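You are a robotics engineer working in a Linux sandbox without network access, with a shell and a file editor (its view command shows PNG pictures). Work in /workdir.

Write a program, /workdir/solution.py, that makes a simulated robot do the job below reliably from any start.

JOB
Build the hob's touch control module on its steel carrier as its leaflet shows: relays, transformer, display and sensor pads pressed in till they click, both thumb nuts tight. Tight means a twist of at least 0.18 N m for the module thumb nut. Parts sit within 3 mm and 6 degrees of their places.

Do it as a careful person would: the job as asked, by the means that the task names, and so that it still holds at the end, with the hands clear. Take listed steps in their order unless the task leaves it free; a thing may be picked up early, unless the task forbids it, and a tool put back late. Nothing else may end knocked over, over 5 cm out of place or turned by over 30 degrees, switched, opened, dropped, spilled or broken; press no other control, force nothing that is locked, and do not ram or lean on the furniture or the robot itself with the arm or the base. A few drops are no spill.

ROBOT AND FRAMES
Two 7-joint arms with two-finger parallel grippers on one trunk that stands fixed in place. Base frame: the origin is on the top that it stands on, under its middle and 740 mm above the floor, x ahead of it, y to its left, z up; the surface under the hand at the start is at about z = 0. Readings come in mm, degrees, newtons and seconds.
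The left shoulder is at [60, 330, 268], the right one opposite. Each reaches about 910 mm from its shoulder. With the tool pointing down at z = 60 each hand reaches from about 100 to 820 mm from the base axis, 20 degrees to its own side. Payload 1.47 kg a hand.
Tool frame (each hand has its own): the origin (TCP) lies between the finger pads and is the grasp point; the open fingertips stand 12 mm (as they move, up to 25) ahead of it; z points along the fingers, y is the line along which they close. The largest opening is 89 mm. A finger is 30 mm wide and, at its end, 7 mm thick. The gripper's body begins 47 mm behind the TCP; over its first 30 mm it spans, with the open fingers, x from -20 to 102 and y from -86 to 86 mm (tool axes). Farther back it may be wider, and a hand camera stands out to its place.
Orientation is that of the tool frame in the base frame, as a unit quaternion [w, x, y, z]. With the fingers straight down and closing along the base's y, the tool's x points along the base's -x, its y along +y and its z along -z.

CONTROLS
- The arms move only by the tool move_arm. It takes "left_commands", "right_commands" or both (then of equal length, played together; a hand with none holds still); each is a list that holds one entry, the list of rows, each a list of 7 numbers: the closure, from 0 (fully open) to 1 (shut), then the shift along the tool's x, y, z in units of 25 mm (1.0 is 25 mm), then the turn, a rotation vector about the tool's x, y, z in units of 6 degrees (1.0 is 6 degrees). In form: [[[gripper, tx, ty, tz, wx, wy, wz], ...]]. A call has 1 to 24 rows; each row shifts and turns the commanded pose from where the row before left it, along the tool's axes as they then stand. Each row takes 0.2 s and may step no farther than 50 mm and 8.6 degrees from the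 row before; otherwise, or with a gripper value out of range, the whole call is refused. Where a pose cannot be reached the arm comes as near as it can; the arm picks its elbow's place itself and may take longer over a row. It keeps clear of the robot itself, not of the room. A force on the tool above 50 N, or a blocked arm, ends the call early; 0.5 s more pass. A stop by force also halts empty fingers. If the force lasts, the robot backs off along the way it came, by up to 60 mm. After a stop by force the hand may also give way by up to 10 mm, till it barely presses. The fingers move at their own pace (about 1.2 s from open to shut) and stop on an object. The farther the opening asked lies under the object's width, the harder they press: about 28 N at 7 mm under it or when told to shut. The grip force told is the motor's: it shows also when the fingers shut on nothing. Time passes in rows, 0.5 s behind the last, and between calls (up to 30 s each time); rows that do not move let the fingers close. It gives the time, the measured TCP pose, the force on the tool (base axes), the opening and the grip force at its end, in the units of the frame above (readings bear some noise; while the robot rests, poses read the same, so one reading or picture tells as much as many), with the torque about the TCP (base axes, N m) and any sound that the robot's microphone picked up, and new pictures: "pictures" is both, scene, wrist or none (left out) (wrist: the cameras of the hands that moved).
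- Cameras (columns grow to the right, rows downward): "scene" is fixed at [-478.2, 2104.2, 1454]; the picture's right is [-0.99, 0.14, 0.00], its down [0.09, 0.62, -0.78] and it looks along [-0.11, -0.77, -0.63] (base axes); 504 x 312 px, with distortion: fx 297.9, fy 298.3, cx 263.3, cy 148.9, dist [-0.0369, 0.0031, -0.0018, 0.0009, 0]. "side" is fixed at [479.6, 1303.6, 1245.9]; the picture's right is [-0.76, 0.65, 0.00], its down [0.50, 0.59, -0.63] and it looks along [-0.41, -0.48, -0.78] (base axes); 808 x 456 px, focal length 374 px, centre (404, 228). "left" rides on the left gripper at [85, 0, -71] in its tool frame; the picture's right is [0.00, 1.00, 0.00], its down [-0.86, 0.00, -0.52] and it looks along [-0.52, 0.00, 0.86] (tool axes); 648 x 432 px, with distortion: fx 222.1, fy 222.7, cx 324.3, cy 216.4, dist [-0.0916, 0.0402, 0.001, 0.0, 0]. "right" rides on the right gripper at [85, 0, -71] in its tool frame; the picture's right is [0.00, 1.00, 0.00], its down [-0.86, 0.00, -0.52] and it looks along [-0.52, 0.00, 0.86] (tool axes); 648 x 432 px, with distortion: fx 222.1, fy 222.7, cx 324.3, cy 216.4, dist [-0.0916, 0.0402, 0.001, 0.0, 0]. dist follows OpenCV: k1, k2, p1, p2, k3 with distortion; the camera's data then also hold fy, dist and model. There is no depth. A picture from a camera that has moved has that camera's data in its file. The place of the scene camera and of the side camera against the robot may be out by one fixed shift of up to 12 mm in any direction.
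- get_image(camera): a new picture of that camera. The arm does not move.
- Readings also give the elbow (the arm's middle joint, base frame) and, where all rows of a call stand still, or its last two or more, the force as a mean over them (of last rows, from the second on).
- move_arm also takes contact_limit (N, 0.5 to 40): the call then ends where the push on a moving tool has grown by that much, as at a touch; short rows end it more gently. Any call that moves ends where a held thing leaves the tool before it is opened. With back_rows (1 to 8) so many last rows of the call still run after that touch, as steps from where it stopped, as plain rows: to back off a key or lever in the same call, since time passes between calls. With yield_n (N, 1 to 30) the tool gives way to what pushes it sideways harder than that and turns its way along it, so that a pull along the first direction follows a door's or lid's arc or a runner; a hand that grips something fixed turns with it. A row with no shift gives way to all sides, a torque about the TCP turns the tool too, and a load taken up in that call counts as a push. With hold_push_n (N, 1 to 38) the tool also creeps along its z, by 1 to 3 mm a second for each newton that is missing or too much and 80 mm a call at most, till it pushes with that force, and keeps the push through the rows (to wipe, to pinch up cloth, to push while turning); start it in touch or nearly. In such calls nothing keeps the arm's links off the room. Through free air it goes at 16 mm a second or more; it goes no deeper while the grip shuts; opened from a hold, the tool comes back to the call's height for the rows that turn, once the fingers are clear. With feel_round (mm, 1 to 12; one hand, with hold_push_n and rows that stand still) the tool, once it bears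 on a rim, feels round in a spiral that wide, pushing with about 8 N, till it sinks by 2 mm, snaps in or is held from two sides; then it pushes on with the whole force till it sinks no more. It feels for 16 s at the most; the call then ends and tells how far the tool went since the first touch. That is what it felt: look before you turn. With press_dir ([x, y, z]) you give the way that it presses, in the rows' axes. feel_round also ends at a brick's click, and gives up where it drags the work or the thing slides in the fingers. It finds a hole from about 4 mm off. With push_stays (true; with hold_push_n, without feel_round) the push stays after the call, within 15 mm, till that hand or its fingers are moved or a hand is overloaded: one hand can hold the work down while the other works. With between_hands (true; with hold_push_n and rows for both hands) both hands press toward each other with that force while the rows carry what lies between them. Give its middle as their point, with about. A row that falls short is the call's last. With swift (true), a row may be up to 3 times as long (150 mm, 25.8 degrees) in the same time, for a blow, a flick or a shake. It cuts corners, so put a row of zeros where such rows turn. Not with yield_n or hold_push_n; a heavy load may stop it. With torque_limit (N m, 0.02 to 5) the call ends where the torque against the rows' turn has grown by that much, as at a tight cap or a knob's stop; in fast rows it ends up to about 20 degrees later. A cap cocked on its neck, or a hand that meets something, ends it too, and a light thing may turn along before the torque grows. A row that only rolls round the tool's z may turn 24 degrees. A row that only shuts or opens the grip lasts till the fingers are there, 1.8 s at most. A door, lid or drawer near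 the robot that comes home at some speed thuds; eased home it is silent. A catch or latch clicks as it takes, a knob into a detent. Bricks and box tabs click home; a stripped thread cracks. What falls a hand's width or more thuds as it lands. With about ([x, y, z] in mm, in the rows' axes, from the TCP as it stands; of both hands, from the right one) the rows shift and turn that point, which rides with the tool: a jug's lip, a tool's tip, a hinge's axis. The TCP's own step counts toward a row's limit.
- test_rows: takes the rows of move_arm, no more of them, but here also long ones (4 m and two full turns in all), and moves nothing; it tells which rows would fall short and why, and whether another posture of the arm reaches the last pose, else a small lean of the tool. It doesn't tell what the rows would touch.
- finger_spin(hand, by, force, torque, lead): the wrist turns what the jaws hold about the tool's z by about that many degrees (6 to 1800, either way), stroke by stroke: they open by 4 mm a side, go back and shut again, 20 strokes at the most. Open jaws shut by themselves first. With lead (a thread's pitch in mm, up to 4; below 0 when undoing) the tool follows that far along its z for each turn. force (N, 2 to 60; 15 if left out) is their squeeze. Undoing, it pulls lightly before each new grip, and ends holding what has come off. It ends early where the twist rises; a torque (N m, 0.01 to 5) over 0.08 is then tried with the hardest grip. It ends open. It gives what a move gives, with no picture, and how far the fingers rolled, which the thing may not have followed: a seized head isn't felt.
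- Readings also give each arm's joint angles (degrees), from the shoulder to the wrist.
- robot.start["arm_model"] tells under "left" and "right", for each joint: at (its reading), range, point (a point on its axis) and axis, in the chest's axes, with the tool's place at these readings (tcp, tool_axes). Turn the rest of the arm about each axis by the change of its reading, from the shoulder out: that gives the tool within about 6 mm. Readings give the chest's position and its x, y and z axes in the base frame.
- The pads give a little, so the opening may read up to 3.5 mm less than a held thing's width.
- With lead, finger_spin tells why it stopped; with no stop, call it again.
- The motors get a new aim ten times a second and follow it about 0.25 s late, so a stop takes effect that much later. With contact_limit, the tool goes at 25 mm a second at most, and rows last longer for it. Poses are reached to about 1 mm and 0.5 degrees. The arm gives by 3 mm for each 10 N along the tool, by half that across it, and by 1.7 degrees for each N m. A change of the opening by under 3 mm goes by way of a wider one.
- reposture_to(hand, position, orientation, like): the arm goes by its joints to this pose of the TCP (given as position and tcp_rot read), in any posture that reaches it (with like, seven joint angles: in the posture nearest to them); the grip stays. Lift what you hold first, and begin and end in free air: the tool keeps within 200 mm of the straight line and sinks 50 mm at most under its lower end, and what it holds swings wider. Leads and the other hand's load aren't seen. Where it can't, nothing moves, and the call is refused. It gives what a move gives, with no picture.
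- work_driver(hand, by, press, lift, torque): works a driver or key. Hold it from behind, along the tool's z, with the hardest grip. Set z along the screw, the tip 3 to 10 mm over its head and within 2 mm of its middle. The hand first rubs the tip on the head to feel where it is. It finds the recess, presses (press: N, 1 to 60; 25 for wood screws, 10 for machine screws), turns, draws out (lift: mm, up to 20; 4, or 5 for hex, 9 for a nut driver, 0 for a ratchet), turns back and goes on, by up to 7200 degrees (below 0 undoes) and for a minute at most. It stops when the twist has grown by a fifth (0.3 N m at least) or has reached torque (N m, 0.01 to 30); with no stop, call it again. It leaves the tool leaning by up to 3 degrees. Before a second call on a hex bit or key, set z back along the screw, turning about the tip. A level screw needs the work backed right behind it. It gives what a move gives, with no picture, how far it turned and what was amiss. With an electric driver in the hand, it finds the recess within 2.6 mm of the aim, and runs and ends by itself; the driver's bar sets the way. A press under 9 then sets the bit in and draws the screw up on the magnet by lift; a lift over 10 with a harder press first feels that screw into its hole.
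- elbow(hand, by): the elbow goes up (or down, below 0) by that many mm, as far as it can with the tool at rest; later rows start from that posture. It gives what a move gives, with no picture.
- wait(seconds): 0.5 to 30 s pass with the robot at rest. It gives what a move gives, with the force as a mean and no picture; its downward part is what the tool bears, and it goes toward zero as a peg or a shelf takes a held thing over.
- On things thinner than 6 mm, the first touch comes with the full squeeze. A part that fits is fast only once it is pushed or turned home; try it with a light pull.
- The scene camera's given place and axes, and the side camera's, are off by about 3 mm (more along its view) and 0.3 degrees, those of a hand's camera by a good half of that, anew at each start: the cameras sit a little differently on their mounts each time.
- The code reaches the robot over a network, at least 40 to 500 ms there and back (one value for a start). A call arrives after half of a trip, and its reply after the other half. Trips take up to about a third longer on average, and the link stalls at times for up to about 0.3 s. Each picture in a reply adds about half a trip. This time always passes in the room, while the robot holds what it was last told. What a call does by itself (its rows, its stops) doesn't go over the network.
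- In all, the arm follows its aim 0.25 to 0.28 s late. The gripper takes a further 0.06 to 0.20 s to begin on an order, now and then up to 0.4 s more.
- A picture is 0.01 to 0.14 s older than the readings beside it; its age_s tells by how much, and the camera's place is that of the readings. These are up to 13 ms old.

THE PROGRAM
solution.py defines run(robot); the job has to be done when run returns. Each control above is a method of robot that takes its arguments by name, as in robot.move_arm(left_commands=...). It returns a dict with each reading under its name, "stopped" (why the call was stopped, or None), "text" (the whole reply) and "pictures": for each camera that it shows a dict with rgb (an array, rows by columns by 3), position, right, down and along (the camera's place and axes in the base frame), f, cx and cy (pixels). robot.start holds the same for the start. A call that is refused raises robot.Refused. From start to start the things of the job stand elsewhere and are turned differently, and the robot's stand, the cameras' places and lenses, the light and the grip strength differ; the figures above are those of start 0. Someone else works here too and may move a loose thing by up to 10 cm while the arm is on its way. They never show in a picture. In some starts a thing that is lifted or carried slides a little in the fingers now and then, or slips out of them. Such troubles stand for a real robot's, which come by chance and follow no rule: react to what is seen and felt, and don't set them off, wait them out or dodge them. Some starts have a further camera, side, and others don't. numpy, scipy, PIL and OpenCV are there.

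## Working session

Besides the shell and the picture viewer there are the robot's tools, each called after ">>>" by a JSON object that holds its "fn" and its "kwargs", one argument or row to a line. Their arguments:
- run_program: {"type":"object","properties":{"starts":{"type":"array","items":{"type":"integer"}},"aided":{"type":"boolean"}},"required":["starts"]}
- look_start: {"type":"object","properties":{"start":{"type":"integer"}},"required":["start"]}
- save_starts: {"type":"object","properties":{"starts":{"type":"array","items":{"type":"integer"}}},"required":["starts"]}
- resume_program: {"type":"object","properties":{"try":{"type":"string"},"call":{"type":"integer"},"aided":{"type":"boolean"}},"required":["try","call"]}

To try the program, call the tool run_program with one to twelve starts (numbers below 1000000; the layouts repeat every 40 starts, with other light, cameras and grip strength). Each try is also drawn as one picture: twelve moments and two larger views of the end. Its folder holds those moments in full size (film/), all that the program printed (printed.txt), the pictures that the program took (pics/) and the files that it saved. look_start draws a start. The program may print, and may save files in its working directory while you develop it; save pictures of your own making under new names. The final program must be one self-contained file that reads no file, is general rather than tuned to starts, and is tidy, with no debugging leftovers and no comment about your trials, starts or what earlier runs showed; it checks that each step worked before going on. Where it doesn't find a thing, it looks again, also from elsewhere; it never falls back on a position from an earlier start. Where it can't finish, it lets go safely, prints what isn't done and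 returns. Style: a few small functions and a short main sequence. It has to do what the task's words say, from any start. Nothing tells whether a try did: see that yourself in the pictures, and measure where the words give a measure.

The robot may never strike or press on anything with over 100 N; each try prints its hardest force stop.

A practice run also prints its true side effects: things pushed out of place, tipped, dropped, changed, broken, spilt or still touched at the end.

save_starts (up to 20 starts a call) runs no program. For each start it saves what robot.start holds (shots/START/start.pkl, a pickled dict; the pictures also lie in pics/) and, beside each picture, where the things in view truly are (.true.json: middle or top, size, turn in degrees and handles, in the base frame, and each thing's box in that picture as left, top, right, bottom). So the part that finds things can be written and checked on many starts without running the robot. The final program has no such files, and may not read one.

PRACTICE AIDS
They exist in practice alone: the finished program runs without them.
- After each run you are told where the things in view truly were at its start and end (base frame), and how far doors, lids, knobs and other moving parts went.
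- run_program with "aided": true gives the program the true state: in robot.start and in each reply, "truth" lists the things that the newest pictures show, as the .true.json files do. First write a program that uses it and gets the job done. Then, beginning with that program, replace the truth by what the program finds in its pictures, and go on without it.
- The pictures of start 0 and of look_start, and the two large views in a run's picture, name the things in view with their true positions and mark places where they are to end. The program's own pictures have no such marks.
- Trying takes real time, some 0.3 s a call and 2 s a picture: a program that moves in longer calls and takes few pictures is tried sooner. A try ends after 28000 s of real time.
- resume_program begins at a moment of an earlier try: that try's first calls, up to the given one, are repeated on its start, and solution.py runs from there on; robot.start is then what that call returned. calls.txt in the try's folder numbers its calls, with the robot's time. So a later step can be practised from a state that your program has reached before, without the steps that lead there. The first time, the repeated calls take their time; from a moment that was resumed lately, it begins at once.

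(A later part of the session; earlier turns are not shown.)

>>> {"fn": "run_program", "kwargs": {
  "starts": [120,121,125,127,130,134,137,140,145,149,151,157]
}}

```text
start 120: the program ran to its end; ended at 2561 s after 1194 calls; force stops 0; side effects: none; picture: runs/054_start120/film.png
truly, at the start (base frame, mm): module carrier middle [366.0, 106.0, 37.0], turned 164.0 degrees; brown power board middle [319.0, 430.0, 28.0], turned -89.0 degrees; green touch board middle [429.0, 432.0, 29.0], turned -89.0 degrees; white spacer middle [347.0, 254.0, 15.0], turned 169.0 degrees; white spacer middle [302.0, -295.0, 15.0], turned 32.0 degrees; blue relay middle [440.0, -340.0, 10.0], turned -56.0 degrees; blue relay middle [223.0, -17.0, 8.0], turned -161.0 degrees; small transformer middle [308.0, -40.0, 21.0], turned 69.0 degrees; digit display middle [277.0, -128.0, 16.0], turned -79.0 degrees; sensor pad middle [459.0, -202.0, 8.0], turned -55.0 degrees; sensor pad middle [485.0, -36.0, 8.0], turned 101.0 degrees; module thumb nut middle [457.0, -91.0, 8.0], turned 168.0 degrees; module thumb nut middle [376.0, -21.0, 7.0], turned 13.0 degrees; leaflet middle [625.0, 160.0, 133.0], turned -90.0 degrees; leaflet middle [625.0, -267.0, 133.0], turned -90.0 degrees; kit board with a blue mat middle [334.0, -160.0, 11.0], turned -90.0 degrees
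truly, at the end (base frame, mm): module carrier middle [365.0, 106.0, 37.0], turned 164.0 degrees; brown power board middle [366.0, 106.0, 27.0], turned 164.0 degrees; green touch board middle [365.0, 107.0, 62.0], turned 164.0 degrees; white spacer middle [466.0, 77.0, 42.0], turned -81.0 degrees; blue relay middle [352.0, 110.0, 37.0], turned 164.0 degrees; blue relay middle [410.0, 94.0, 37.0], turned 164.0 degrees; blue relay middle [438.0, 86.0, 37.0], turned 165.0 degrees; blue relay middle [381.0, 102.0, 37.0], turned 164.0 degrees; small transformer middle [309.0, 123.0, 39.0], turned -16.0 degrees; digit display middle [347.0, 112.0, 67.0], turned -15.0 degrees; sensor pad middle [398.0, 98.0, 68.0], turned -3.0 degrees; sensor pad middle [297.0, 126.0, 68.0], turned 34.0 degrees; sensor pad middle [432.0, 88.0, 68.0], turned -85.0 degrees; module thumb nut middle [465.0, 78.0, 67.0], turned -70.0 degrees; module thumb nut middle [265.0, 134.0, 67.0], turned -78.0 degrees; leaflet middle [625.0, 160.0, 133.0], turned -90.0 degrees
Trying again: the relay did not go in.

start 121: the program ran to its end; ended at 2118 s after 1047 calls; force stops 0; side effects: none; picture: runs/054_start121/film.png
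truly, at the start (base frame, mm): module carrier middle [245.0, 217.0, 37.0], turned 10.0 degrees; brown power board middle [298.0, 440.0, 28.0], turned -89.0 degrees; green touch board middle [408.0, 442.0, 29.0], turned -89.0 degrees; white spacer middle [367.0, 43.0, 15.0], turned 16.0 degrees; white spacer middle [281.0, -293.0, 7.0], turned -180.0 degrees; blue relay middle [382.0, 104.0, 10.0], turned 91.0 degrees; blue relay middle [164.0, -215.0, 10.0], turned -146.0 degrees; blue relay middle [427.0, -163.0, 19.0], turned -107.0 degrees; blue relay middle [202.0, 67.0, 10.0], turned -131.0 degrees; small transformer middle [486.0, 199.0, 12.0], turned 144.0 degrees; digit display middle [307.0, 49.0, 7.0], turned 16.0 degrees; sensor pad middle [499.0, -184.0, 8.0], turned -161.0 degrees; sensor pad middle [380.0, -182.0, 17.0], turned -18.0 degrees; sensor pad middle [473.0, 119.0, 8.0], turned -122.0 degrees; module thumb nut middle [361.0, -49.0, 16.0], turned -47.0 degrees; module thumb nut middle [421.0, 36.0, 7.0], turned -114.0 degrees
truly, at the end (base frame, mm): module carrier middle [245.0, 216.0, 37.0], turned 10.0 degrees; brown power board middle [245.0, 217.0, 27.0], turned 10.0 degrees; green touch board middle [246.0, 217.0, 62.0], turned 10.0 degrees; small transformer middle [304.0, 228.0, 39.0], turned -170.0 degrees; digit display middle [263.0, 220.0, 67.0], turned 11.0 degrees; sensor pad middle [177.0, 204.0, 68.0], turned -160.0 degrees; sensor pad middle [315.0, 229.0, 68.0], turned 131.0 degrees; sensor pad middle [211.0, 211.0, 68.0], turned -112.0 degrees; module thumb nut middle [347.0, 234.0, 67.0], turned -67.0 degrees; module thumb nut middle [142.0, 199.0, 67.0], turned -133.0 degrees; ribbed kit board middle [358.0, 441.0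, 12.0], turned -89.0 degrees; leaflet middle [625.0, 160.0, 133.0], turned -90.0 degrees; kit board with a blue mat middle [344.0, -149.0, 11.0], turned -93.0 degrees
Trying again: the display did not go in.

start 125: the program ran to its end; ended at 2789 s after 1353 calls; force stops 0; side effects: none; picture: runs/054_start125/film.png
truly, at the start (base frame, mm): module carrier middle [260.0, 139.0, 37.0], turned -107.0 degrees; brown power board middle [311.0, 466.0, 28.0], turned -91.0 degrees; green touch board middle [421.0, 464.0, 29.0], turned -91.0 degrees; white spacer middle [258.0, -265.0, 24.0], turned -66.0 degrees; white spacer middle [376.0, 205.0, 15.0], turned -37.0 degrees; blue relay middle [480.0, -149.0, 10.0], turned 73.0 degrees; blue relay middle [246.0, -184.0, 19.0], turned 97.0 degrees; blue relay middle [397.0, -173.0, 19.0], turned -109.0 degrees; blue relay middle [470.0, -217.0, 10.0], turned -164.0 degrees; small transformer middle [98.0, -208.0, 12.0], turned -151.0 degrees; digit display middle [242.0, -324.0, 7.0], turned -3.0 degrees; sensor pad middle [246.0, -18.0, 8.0], turned 150.0 degrees; sensor pad middle [209.0, -75.0, 8.0], turned 10.0 degrees; sensor pad middle [304.0, -299.0, 8.0], turned 4.0 degrees; module thumb nut middle [354.0, -256.0, 16.0], turned -76.0 degrees; module thumb nut middle [207.0, -373.0, 7.0], turned -140.0 degrees
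truly, at the end (base frame, mm): module carrier middle [259.0, 139.0, 37.0], turned -107.0 degrees; brown power board middle [258.0, 138.0, 27.0], turned -107.0 degrees; green touch board middle [260.0, 138.0, 62.0], turned -107.0 degrees; digit display middle [255.0, 121.0, 67.0], turned 73.0 degrees; sensor pad middle [280.0, 206.0, 68.0], turned -6.0 degrees; sensor pad middle [240.0, 71.0, 68.0], turned -115.0 degrees; sensor pad middle [270.0, 172.0, 68.0], turned 108.0 degrees; module thumb nut middle [289.0, 238.0, 67.0], turned 13.0 degrees; module thumb nut middle [229.0, 39.0, 67.0], turned 56.0 degrees; ribbed kit board middle [371.0, 465.0, 12.0], turned -91.0 degrees; leaflet middle [625.0, 160.0, 133.0], turned -90.0 degrees; kit board with a blue mat middle [334.0, -160.0, 11.0], turned -90.0 degrees
Trying again: a part has slipped out of the hand.
Trying again: a part has slipped out of the hand.

start 127: the program ran to its end; ended at 601 s after 334 calls; force stops 0; side effects: none; picture: runs/054_start127/film.png
truly, at the start (base frame, mm): module carrier middle [176.0, 130.0, 37.0], turned -91.0 degrees; brown power board middle [208.0, 433.0, 28.0], turned -80.0 degrees; green touch board middle [316.0, 453.0, 29.0], turned -80.0 degrees; white spacer middle [300.0, -83.0, 24.0], turned -142.0 degrees; blue relay middle [381.0, -160.0, 10.0], turned 99.0 degrees; blue relay middle [340.0, 35.0, 10.0], turned 179.0 degrees; blue relay middle [273.0, 96.0, 10.0], turned 161.0 degrees; small transformer middle [248.0, -359.0, 12.0], turned 35.0 degrees; digit display middle [338.0, -227.0, 16.0], turned 30.0 degrees; sensor pad middle [252.0, 161.0, 8.0], turned -165.0 degrees; sensor pad middle [381.0, 29.0, 8.0], turned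 -162.0 degrees; module thumb nut middle [255.0, -196.0, 16.0], turned 68.0 degrees; module thumb nut middle [394.0, -97.0, 7.0], turned -176.0 degrees; leaflet middle [525.0, -267.0, 133.0], turned -90.0 degrees; leaflet middle [525.0, 160.0, 133.0], turned -90.0 degrees; kit board with a blue mat middle [234.0, -160.0, 11.0], turned -90.0 degrees
truly, at the end (base frame, mm): module carrier middle [176.0, 130.0, 37.0], turned -91.0 degrees; brown power board middle [175.0, 130.0, 28.0], turned -91.0 degrees; green touch board middle [316.0, 453.0, 29.0], turned -80.0 degrees; white spacer middle [211.0, -246.0, 24.0], turned -26.0 degrees; white spacer middle [300.0, -83.0, 24.0], turned -142.0 degrees; blue relay middle [186.0, -77.0, 19.0], turned -105.0 degrees; blue relay middle [381.0, -160.0, 10.0], turned 99.0 degrees; blue relay middle [340.0, 35.0, 10.0], turned 179.0 degrees; blue relay middle [273.0, 96.0, 10.0], turned 161.0 degrees; small transformer middle [248.0, -359.0, 12.0], turned 35.0 degrees; digit display middle [338.0, -227.0, 16.0], turned 30.0 degrees; sensor pad middle [252.0, 161.0, 8.0], turned -165.0 degrees; sensor pad middle [47.0, 131.0, 8.0], turned 7.0 degrees; sensor pad middle [381.0, 29.0, 8.0], turned -162.0 degrees; module thumb nut middle [255.0, -196.0, 16.0], turned 68.0 degrees; module thumb nut middle [394.0, -97.0, 7.0], turned -176.0 degrees
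Trying again: a part has slipped out of the hand.
Trying again: the carrier is not to be seen.
Trying again: the carrier is not to be seen.
Trying again: the carrier is not to be seen.
Trying again: the carrier is not to be seen.
Trying again: the carrier is not to be seen.
Giving up: the power board could not be fitted. Not fitted: power board, relay, relay, relay, relay, transformer, spacer, spacer, touch board, thumb nut, thumb nut, display, sensor pad, sensor pad, sensor pad

start 130: the program ran to its end; ended at 1572 s after 813 calls; force stops 0; side effects: none; picture: runs/054_start130/film.png
truly, at the start (base frame, mm): module carrier middle [214.0, 151.0, 37.0], turned -142.0 degrees; brown power board middle [287.0, 438.0, 28.0], turned -83.0 degrees; green touch board middle [396.0, 451.0, 29.0], turned -83.0 degrees; white spacer middle [240.0, -157.0, 24.0], turned -18.0 degrees; white spacer middle [190.0, -4.0, 15.0], turned 38.0 degrees; blue relay middle [181.0, -346.0, 10.0], turned -10.0 degrees; blue relay middle [476.0, -244.0, 10.0], turned -152.0 degrees; blue relay middle [423.0, -248.0, 19.0], turned 115.0 degrees; blue relay middle [230.0, -359.0, 10.0], turned 120.0 degrees; small transformer middle [470.0, 166.0, 12.0], turned -124.0 degrees; digit display middle [223.0, -47.0, 16.0], turned -10.0 degrees; sensor pad middle [421.0, 90.0, 8.0], turned 35.0 degrees; sensor pad middle [431.0, -185.0, 17.0], turned -8.0 degrees; sensor pad middle [381.0, -250.0, 17.0], turned -148.0 degrees; module thumb nut middle [488.0, -52.0, 7.0], turned -103.0 degrees; module thumb nut middle [130.0, -148.0, 7.0], turned 83.0 degrees
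truly, at the end (base frame, mm): module carrier middle [214.0, 151.0, 37.0], turned -142.0 degrees; brown power board middle [215.0, 151.0, 28.0], turned -142.0 degrees; green touch board middle [396.0, 451.0, 29.0], turned -83.0 degrees; white spacer middle [240.0, -157.0, 24.0], turned -18.0 degrees; white spacer middle [190.0, -4.0, 15.0], turned 38.0 degrees; blue relay middle [274.0, 198.0, 37.0], turned -142.0 degrees; blue relay middle [250.0, 179.0, 37.0], turned -142.0 degrees; blue relay middle [227.0, 161.0, 37.0], turned -142.0 degrees; small transformer middle [470.0, 166.0, 12.0], turned -124.0 degrees; digit display middle [223.0, -47.0, 16.0], turned -9.0 degrees; sensor pad middle [421.0, 90.0, 8.0], turned 35.0 degrees; sensor pad middle [381.0, -250.0, 17.0], turned -148.0 degrees; module thumb nut middle [488.0, -52.0, 7.0], turned -103.0 degrees; module thumb nut middle [130.0, -148.0, 7.0], turned 83.0 degrees; ribbed kit board middle [346.0, 445.0, 12.0], turned -83.0 degrees; leaflet middle [625.0, 160.0, 133.0], turned -90.0 degrees
Trying again: the relay is no longer where it was.
Trying again: there is no way to grip the relay.
Trying again: there is no way to grip the relay.
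Trying again: there is no way to grip the relay.
Trying again: there is no way to grip the relay.
Trying again: there is no way to grip the relay.
Trying again: there is no way to grip the relay.
Trying again: there is no way to grip the relay.
Giving up: the relay could not be fitted. Not fitted: relay, transformer, spacer, spacer, touch board, thumb nut, thumb nut, display, sensor pad, sensor pad, sensor pad

start 134: the program ran to its end; ended at 3274 s after 1558 calls; force stops 0; side effects: none; picture: runs/054_start134/film.png
truly, at the start (base frame, mm): module carrier middle [245.0, 156.0, 37.0], turned 169.0 degrees; brown power board middle [303.0, 390.0, 28.0], turned -87.0 degrees; green touch board middle [412.0, 396.0, 29.0], turned -87.0 degrees; white spacer middle [306.0, 37.0, 15.0], turned -167.0 degrees; white spacer middle [179.0, -360.0, 15.0], turned 105.0 degrees; blue relay middle [436.0, 71.0, 10.0], turned 161.0 degrees; blue relay middle [292.0, -98.0, 19.0], turned -155.0 degrees; blue relay middle [293.0, -14.0, 8.0], turned -156.0 degrees; blue relay middle [459.0, -327.0, 10.0], turned 32.0 degrees; small transformer middle [109.0, -11.0, 12.0], turned -20.0 degrees; digit display middle [160.0, -249.0, 7.0], turned 80.0 degrees; sensor pad middle [439.0, 158.0, 8.0], turned -123.0 degrees; sensor pad middle [274.0, 48.0, 8.0], turned 89.0 degrees; sensor pad middle [345.0, -321.0, 8.0], turned 160.0 degrees; module thumb nut middle [153.0, -146.0, 7.0], turned -89.0 degrees; module thumb nut middle [259.0, -256.0, 16.0], turned 93.0 degrees
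truly, at the end (base frame, mm): module carrier middle [245.0, 156.0, 37.0], turned 169.0 degrees; brown power board middle [245.0, 156.0, 27.0], turned 169.0 degrees; green touch board middle [246.0, 156.0, 62.0], turned 169.0 degrees; white spacer middle [347.0, 137.0, 42.0], turned -161.0 degrees; blue relay middle [289.0, 148.0, 37.0], turned 170.0 degrees; blue relay middle [260.0, 154.0, 37.0], turned 168.0 degrees; blue relay middle [319.0, 142.0, 37.0], turned 169.0 degrees; blue relay middle [230.0, 159.0, 37.0], turned 169.0 degrees; small transformer middle [186.0, 168.0, 39.0], turned 169.0 degrees; digit display middle [228.0, 159.0, 67.0], turned -11.0 degrees; sensor pad middle [177.0, 169.0, 67.0], turned -20.0 degrees; sensor pad middle [280.0, 149.0, 68.0], turned 129.0 degrees; sensor pad middle [314.0, 143.0, 68.0], turned -146.0 degrees; module thumb nut middle [143.0, 176.0, 67.0], turned 77.0 degrees; module thumb nut middle [347.0, 137.0, 67.0], turned -142.0 degrees; ribbed kit board middle [362.0, 393.0, 12.0], turned -87.0 degrees
Trying again: a part has slipped out of the hand.
Trying again: the relay did not stay where it was laid.
Trying again: a part has slipped out of the hand.
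Trying again: the seat of the thumb nut is out of reach.
Trying again: a part has slipped out of the hand.

start 137: the program ran to its end; ended at 2551 s after 1361 calls; force stops 0; side effects: none; picture: runs/054_start137/film.png
truly, at the start (base frame, mm): module carrier middle [367.0, 93.0, 37.0], turned 81.0 degrees; brown power board middle [292.0, 428.0, 28.0], turned -84.0 degrees; green touch board middle [401.0, 439.0, 29.0], turned -84.0 degrees; white spacer middle [472.0, -162.0, 7.0], turned -86.0 degrees; white spacer middle [475.0, 13.0, 15.0], turned 4.0 degrees; blue relay middle [188.0, -40.0, 10.0], turned 148.0 degrees; blue relay middle [258.0, 134.0, 10.0], turned 115.0 degrees; blue relay middle [384.0, -296.0, 19.0], turned 179.0 degrees; small transformer middle [492.0, -220.0, 12.0], turned -115.0 degrees; digit display middle [470.0, -72.0, 7.0], turned -16.0 degrees; sensor pad middle [198.0, 22.0, 8.0], turned 29.0 degrees; sensor pad middle [496.0, 100.0, 8.0], turned -157.0 degrees; sensor pad middle [309.0, -77.0, 8.0], turned 67.0 degrees; module thumb nut middle [391.0, -232.0, 16.0], turned -116.0 degrees; module thumb nut middle [257.0, -61.0, 7.0], turned 73.0 degrees; leaflet middle [625.0, -317.0, 133.0], turned -90.0 degrees
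truly, at the end (base frame, mm): module carrier middle [367.0, 93.0, 37.0], turned 81.0 degrees; brown power board middle [366.0, 94.0, 27.0], turned 81.0 degrees; green touch board middle [368.0, 94.0, 62.0], turned 81.0 degrees; small transformer middle [375.0, 153.0, 39.0], turned -98.0 degrees; digit display middle [370.0, 112.0, 67.0], turned 81.0 degrees; sensor pad middle [357.0, 25.0, 68.0], turned -20.0 degrees; sensor pad middle [378.0, 163.0, 68.0], turned 95.0 degrees; sensor pad middle [362.0, 59.0, 68.0], turned 132.0 degrees; module thumb nut middle [383.0, 196.0, 67.0], turned -19.0 degrees; module thumb nut middle [351.0, -10.0, 67.0], turned -104.0 degrees; leaflet middle [625.0, 110.0, 133.0], turned -90.0 degrees; ribbed kit board middle [352.0, 434.0, 12.0], turned -84.0 degrees; kit board with a blue mat middle [334.0, -210.0, 11.0], turned -90.0 degrees
Trying again: the relay is no longer where it was.
Trying again: a part has slipped out of the hand.
Trying again: the relay did not go in.

start 140: the program ran to its end; ended at 2043 s after 1060 calls; force stops 0; side effects: none; picture: runs/054_start140/film.png
truly, at the start (base frame, mm): module carrier middle [276.0, 125.0, 37.0], turned -92.0 degrees; brown power board middle [277.0, 457.0, 28.0], turned -75.0 degrees; green touch board middle [383.0, 484.0, 29.0], turned -75.0 degrees; white spacer middle [267.0, -231.0, 24.0], turned -150.0 degrees; white spacer middle [443.0, -313.0, 15.0], turned -37.0 degrees; blue relay middle [467.0, 27.0, 10.0], turned -137.0 degrees; blue relay middle [396.0, 152.0, 10.0], turned 94.0 degrees; blue relay middle [341.0, -58.0, 19.0], turned -84.0 degrees; blue relay middle [408.0, -226.0, 19.0], turned -74.0 degrees; small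 transformer middle [475.0, 195.0, 12.0], turned -130.0 degrees; digit display middle [486.0, -98.0, 7.0], turned 53.0 degrees; sensor pad middle [336.0, -198.0, 17.0], turned -104.0 degrees; sensor pad middle [382.0, 84.0, 8.0], turned 163.0 degrees; sensor pad middle [407.0, -84.0, 17.0], turned -38.0 degrees; module thumb nut middle [401.0, 1.0, 7.0], turned 102.0 degrees; leaflet middle [625.0, 160.0, 133.0], turned -90.0 degrees
truly, at the end (base frame, mm): module carrier middle [276.0, 125.0, 37.0], turned -92.0 degrees; brown power board middle [276.0, 124.0, 27.0], turned -92.0 degrees; green touch board middle [276.0, 126.0, 62.0], turned -91.0 degrees; small transformer middle [274.0, 64.0, 39.0], turned -92.0 degrees; digit display middle [275.0, 108.0, 67.0], turned 88.0 degrees; sensor pad middle [274.0, 56.0, 68.0], turned -140.0 degrees; sensor pad middle [277.0, 196.0, 68.0], turned -150.0 degrees; sensor pad middle [276.0, 161.0, 68.0], turned 1.0 degrees; module thumb nut middle [272.0, 21.0, 67.0], turned 58.0 degrees; module thumb nut middle [279.0, 229.0, 67.0], turned -36.0 degrees; kit board with a blue mat middle [334.0, -160.0, 11.0], turned -90.0 degrees; ribbed kit board middle [335.0, 472.0, 12.0], turned -75.0 degrees; leaflet middle [625.0, 160.0, 133.0], turned -90.0 degrees
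Trying again: the touch board did not go in.
Trying again: a part has slipped out of the hand.

start 145: the program ran to its end; ended at 2035 s after 1085 calls; force stops 0; side effects: none; picture: runs/054_start145/film.png
truly, at the start (base frame, mm): module carrier middle [222.0, 179.0, 37.0], turned 169.0 degrees; brown power board middle [327.0, 468.0, 28.0], turned -93.0 degrees; green touch board middle [437.0, 461.0, 29.0], turned -93.0 degrees; white spacer middle [350.0, 55.0, 15.0], turned -19.0 degrees; white spacer middle [346.0, -294.0, 15.0], turned 21.0 degrees; blue relay middle [227.0, -130.0, 19.0], turned 88.0 degrees; blue relay middle [368.0, -188.0, 19.0], turned -54.0 degrees; blue relay middle [393.0, 136.0, 10.0], turned 79.0 degrees; blue relay middle [320.0, -89.0, 19.0], turned -24.0 degrees; digit display middle [278.0, -189.0, 16.0], turned 38.0 degrees; sensor pad middle [420.0, -322.0, 8.0], turned -120.0 degrees; sensor pad middle [231.0, -281.0, 16.0], turned -118.0 degrees; sensor pad middle [476.0, -12.0, 8.0], turned 145.0 degrees; module thumb nut middle [302.0, 69.0, 7.0], turned -172.0 degrees; module thumb nut middle [457.0, -167.0, 10.0], turned -76.0 degrees; leaflet middle [625.0, 160.0, 133.0], turned -90.0 degrees
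truly, at the end (base frame, mm): module carrier middle [222.0, 179.0, 37.0], turned 169.0 degrees; brown power board middle [221.0, 179.0, 27.0], turned 169.0 degrees; green touch board middle [222.0, 178.0, 62.0], turned 169.0 degrees; digit display middle [205.0, 181.0, 67.0], turned 168.0 degrees; sensor pad middle [291.0, 165.0, 68.0], turned 40.0 degrees; sensor pad middle [153.0, 191.0, 68.0], turned -28.0 degrees; sensor pad middle [257.0, 171.0, 68.0], turned 139.0 degrees; module thumb nut middle [324.0, 159.0, 67.0], turned -56.0 degrees; module thumb nut middle [120.0, 199.0, 67.0], turned -138.0 degrees; ribbed kit board middle [387.0, 464.0, 12.0], turned -93.0 degrees; kit board with a blue mat middle [334.0, -160.0, 11.0], turned -90.0 degrees

start 149: the program ran to its end; ended at 2844 s after 1379 calls; force stops 0; side effects: none; picture: runs/054_start149/film.png
truly, at the start (base frame, mm): module carrier middle [153.0, 201.0, 37.0], turned 6.0 degrees; brown power board middle [306.0, 492.0, 28.0], turned -101.0 degrees; green touch board middle [414.0, 471.0, 29.0], turned -101.0 degrees; white spacer middle [255.0, 52.0, 15.0], turned 121.0 degrees; white spacer middle [422.0, -237.0, 24.0], turned 32.0 degrees; blue relay middle [491.0, -66.0, 10.0], turned -51.0 degrees; blue relay middle [473.0, -265.0, 8.0], turned -159.0 degrees; blue relay middle [414.0, 34.0, 10.0], turned 48.0 degrees; blue relay middle [336.0, 151.0, 10.0], turned -133.0 degrees; small transformer middle [286.0, -371.0, 12.0], turned 115.0 degrees; digit display middle [370.0, -125.0, 16.0], turned -173.0 degrees; sensor pad middle [497.0, 156.0, 8.0], turned 73.0 degrees; sensor pad middle [402.0, -193.0, 17.0], turned 45.0 degrees; sensor pad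 middle [184.0, 28.0, 8.0], turned 55.0 degrees; module thumb nut middle [124.0, 79.0, 7.0], turned -14.0 degrees; module thumb nut middle [107.0, -99.0, 7.0], turned 15.0 degrees
truly, at the end (base frame, mm): module carrier middle [153.0, 201.0, 37.0], turned 6.0 degrees; brown power board middle [153.0, 201.0, 27.0], turned 6.0 degrees; green touch board middle [152.0, 202.0, 62.0], turned 6.0 degrees; white spacer middle [258.0, 212.0, 42.0], turned 105.0 degrees; white spacer middle [49.0, 190.0, 42.0], turned -161.0 degrees; blue relay middle [138.0, 200.0, 37.0], turned 6.0 degrees; blue relay middle [78.0, 194.0, 37.0], turned 5.0 degrees; blue relay middle [108.0, 197.0, 37.0], turned 6.0 degrees; blue relay middle [167.0, 203.0, 37.0], turned 5.0 degrees; small transformer middle [212.0, 207.0, 39.0], turned -174.0 degrees; digit display middle [170.0, 204.0, 67.0], turned -174.0 degrees; sensor pad middle [83.0, 195.0, 68.0], turned 84.0 degrees; sensor pad middle [118.0, 198.0, 68.0], turned -179.0 degrees; sensor pad middle [222.0, 209.0, 68.0], turned 130.0 degrees; module thumb nut middle [50.0, 191.0, 67.0], turned 76.0 degrees; module thumb nut middle [257.0, 212.0, 67.0], turned 97.0 degrees
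Trying again: a part has slipped out of the hand.
Trying again: the sensor pad is no longer where it was.

start 151: the program ran to its end; ended at 2242 s after 1096 calls; force stops 0; side effects: none; picture: runs/054_start151/film.png
truly, at the start (base frame, mm): module carrier middle [138.0, 105.0, 37.0], turned -93.0 degrees; brown power board middle [330.0, 458.0, 28.0], turned -90.0 degrees; green touch board middle [440.0, 459.0, 29.0], turned -90.0 degrees; white spacer middle [278.0, 105.0, 15.0], turned -57.0 degrees; white spacer middle [425.0, 233.0, 15.0], turned -140.0 degrees; blue relay middle [402.0, 25.0, 10.0], turned 125.0 degrees; blue relay middle [115.0, -116.0, 10.0], turned -91.0 degrees; blue relay middle [463.0, 73.0, 10.0], turned -134.0 degrees; blue relay middle [409.0, -213.0, 19.0], turned 131.0 degrees; small transformer middle [365.0, 239.0, 12.0], turned -32.0 degrees; digit display middle [276.0, -134.0, 16.0], turned -70.0 degrees; sensor pad middle [483.0, -154.0, 8.0], turned 140.0 degrees; sensor pad middle [153.0, -88.0, 8.0], turned 102.0 degrees; sensor pad middle [318.0, -167.0, 17.0], turned 167.0 degrees; module thumb nut middle [170.0, -349.0, 7.0], turned -148.0 degrees; module thumb nut middle [484.0, -235.0, 7.0], turned -127.0 degrees
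truly, at the end (base frame, mm): module carrier middle [138.0, 105.0, 37.0], turned -93.0 degrees; brown power board middle [138.0, 104.0, 27.0], turned -93.0 degrees; green touch board middle [139.0, 104.0, 62.0], turned -93.0 degrees; white spacer middle [142.0, 208.0, 42.0], turned 21.0 degrees; white spacer middle [133.0, 0.0, 42.0], turned -47.0 degrees; blue relay middle [141.0, 179.0, 37.0], turned -93.0 degrees; blue relay middle [140.0, 149.0, 37.0], turned -94.0 degrees; blue relay middle [138.0, 119.0, 37.0], turned -94.0 degrees; blue relay middle [137.0, 89.0, 37.0], turned -92.0 degrees; small transformer middle [135.0, 44.0, 39.0], turned -93.0 degrees; digit display middle [138.0, 86.0, 67.0], turned -93.0 degrees; sensor pad middle [135.0, 34.0, 68.0], turned 36.0 degrees; sensor pad middle [140.0, 139.0, 68.0], turned 115.0 degrees; sensor pad middle [142.0, 174.0, 68.0], turned -116.0 degrees; module thumb nut middle [134.0, 1.0, 67.0], turned 9.0 degrees; module thumb nut middle [143.0, 209.0, 67.0], turned 88.0 degrees

start 157: the program ran to its end; ended at 1244 s after 703 calls; force stops 0; side effects: none; picture: runs/054_start157/film.png
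truly, at the start (base frame, mm): module carrier middle [194.0, 145.0, 37.0], turned -77.0 degrees; brown power board middle [227.0, 480.0, 28.0], turned -102.0 degrees; green touch board middle [334.0, 458.0, 29.0], turned -102.0 degrees; white spacer middle [178.0, -263.0, 24.0], turned 128.0 degrees; white spacer middle [298.0, -302.0, 7.0], turned -179.0 degrees; blue relay middle [337.0, 65.0, 10.0], turned -180.0 degrees; blue relay middle [234.0, -125.0, 19.0], turned 134.0 degrees; blue relay middle [396.0, 56.0, 10.0], turned 138.0 degrees; blue relay middle [328.0, -151.0, 19.0], turned 112.0 degrees; small transformer middle [390.0, 217.0, 12.0], turned -124.0 degrees; digit display middle [125.0, -26.0, 7.0], turned 169.0 degrees; sensor pad middle [378.0, 111.0, 8.0], turned -159.0 degrees; sensor pad middle [415.0, -64.0, 8.0], turned -92.0 degrees; sensor pad middle [326.0, 209.0, 8.0], turned 36.0 degrees; module thumb nut middle [388.0, -185.0, 16.0], turned -25.0 degrees; leaflet middle [575.0, -267.0, 133.0], turned -90.0 degrees
truly, at the end (base frame, mm): module carrier middle [194.0, 145.0, 37.0], turned -77.0 degrees; brown power board middle [194.0, 145.0, 28.0], turned -77.0 degrees; green touch board middle [334.0, 458.0, 29.0], turned -102.0 degrees; white spacer middle [178.0, -263.0, 24.0], turned 128.0 degrees; white spacer middle [298.0, -302.0, 7.0], turned -179.0 degrees; blue relay middle [337.0, 63.0, 10.0], turned -179.0 degrees; blue relay middle [234.0, -125.0, 19.0], turned 134.0 degrees; blue relay middle [202.0, 209.0, 39.0], turned -64.0 degrees; blue relay middle [305.0, -190.0, 19.0], turned -29.0 degrees; small transformer middle [390.0, 217.0, 12.0], turned -124.0 degrees; digit display middle [125.0, -26.0, 7.0],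 turned 169.0 degrees; sensor pad middle [378.0, 111.0, 8.0], turned -159.0 degrees; sensor pad middle [415.0, -64.0, 8.0], turned -92.0 degrees; sensor pad middle [326.0, 209.0, 8.0], turned 36.0 degrees; module thumb nut middle [69.0, -177.0, 7.0], turned 17.0 degrees; module thumb nut middle [388.0, -185.0, 16.0], turned -25.0 degrees
Trying again: a part has slipped out of the hand.
Trying again: a part has slipped out of the hand.
Trying again: something stands in the way of the relay.
Trying again: something stands in the way of the relay.
Trying again: something stands in the way of the relay.
Trying again: something stands in the way of the relay.
Giving up: the relay could not be fitted. Not fitted: relay, relay, relay, relay, transformer, spacer, spacer, touch board, thumb nut, thumb nut, display, sensor pad, sensor pad, sensor pad
```

```bash
cd /workdir; wc -l src/*.py; ls runs | tail -30; cat runs/054_start127/printed.txt; cat runs/054_start157/printed.txt; cat runs/054_start130/printed.txt
```

```text
   89 src/a_geometry.py
  134 src/b_hand.py
  264 src/c_arm.py
  220 src/d_view.py
  135 src/e_kinds.py
  179 src/f_find.py
  212 src/g_cell.py
  235 src/h_grip.py
  182 src/i_build.py
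 1650 total
049_start74
049_start79
050_start49
051_start2
051_start3
052_start49
053_start107
053_start108
053_start110
053_start115
053_start116
053_start118
053_start82
053_start88
053_start89
053_start93
053_start96
053_start98
054_start120
054_start121
054_start125
054_start127
054_start130
054_start134
054_start137
054_start140
054_start145
054_start149
054_start151
054_start157
Trying again: a part has slipped out of the hand.
Trying again: the carrier is not to be seen.
Trying again: the carrier is not to be seen.
Trying again: the carrier is not to be seen.
Trying again: the carrier is not to be seen.
Trying again: the carrier is not to be seen.
Giving up: the power board could not be fitted. Not fitted: power board, relay, relay, relay, relay, transformer, spacer, spacer, touch board, thumb nut, thumb nut, display, sensor pad, sensor pad, sensor pad
Trying again: a part has slipped out of the hand.
Trying again: a part has slipped out of the hand.
Trying again: something stands in the way of the relay.
Trying again: something stands in the way of the relay.
Trying again: something stands in the way of the relay.
Trying again: something stands in the way of the relay.
Giving up: the relay could not be fitted. Not fitted: relay, relay, relay, relay, transformer, spacer, spacer, touch board, thumb nut, thumb nut, display, sensor pad, sensor pad, sensor pad
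Trying again: the relay is no longer where it was.
Trying again: there is no way to grip the relay.
Trying again: there is no way to grip the relay.
Trying again: there is no way to grip the relay.
Trying again: there is no way to grip the relay.
Trying again: there is no way to grip the relay.
Trying again: there is no way to grip the relay.
Trying again: there is no way to grip the relay.
Giving up: the relay could not be fitted. Not fitted: relay, transformer, spacer, spacer, touch board, thumb nut, thumb nut, display, sensor pad, sensor pad, sensor pad
```

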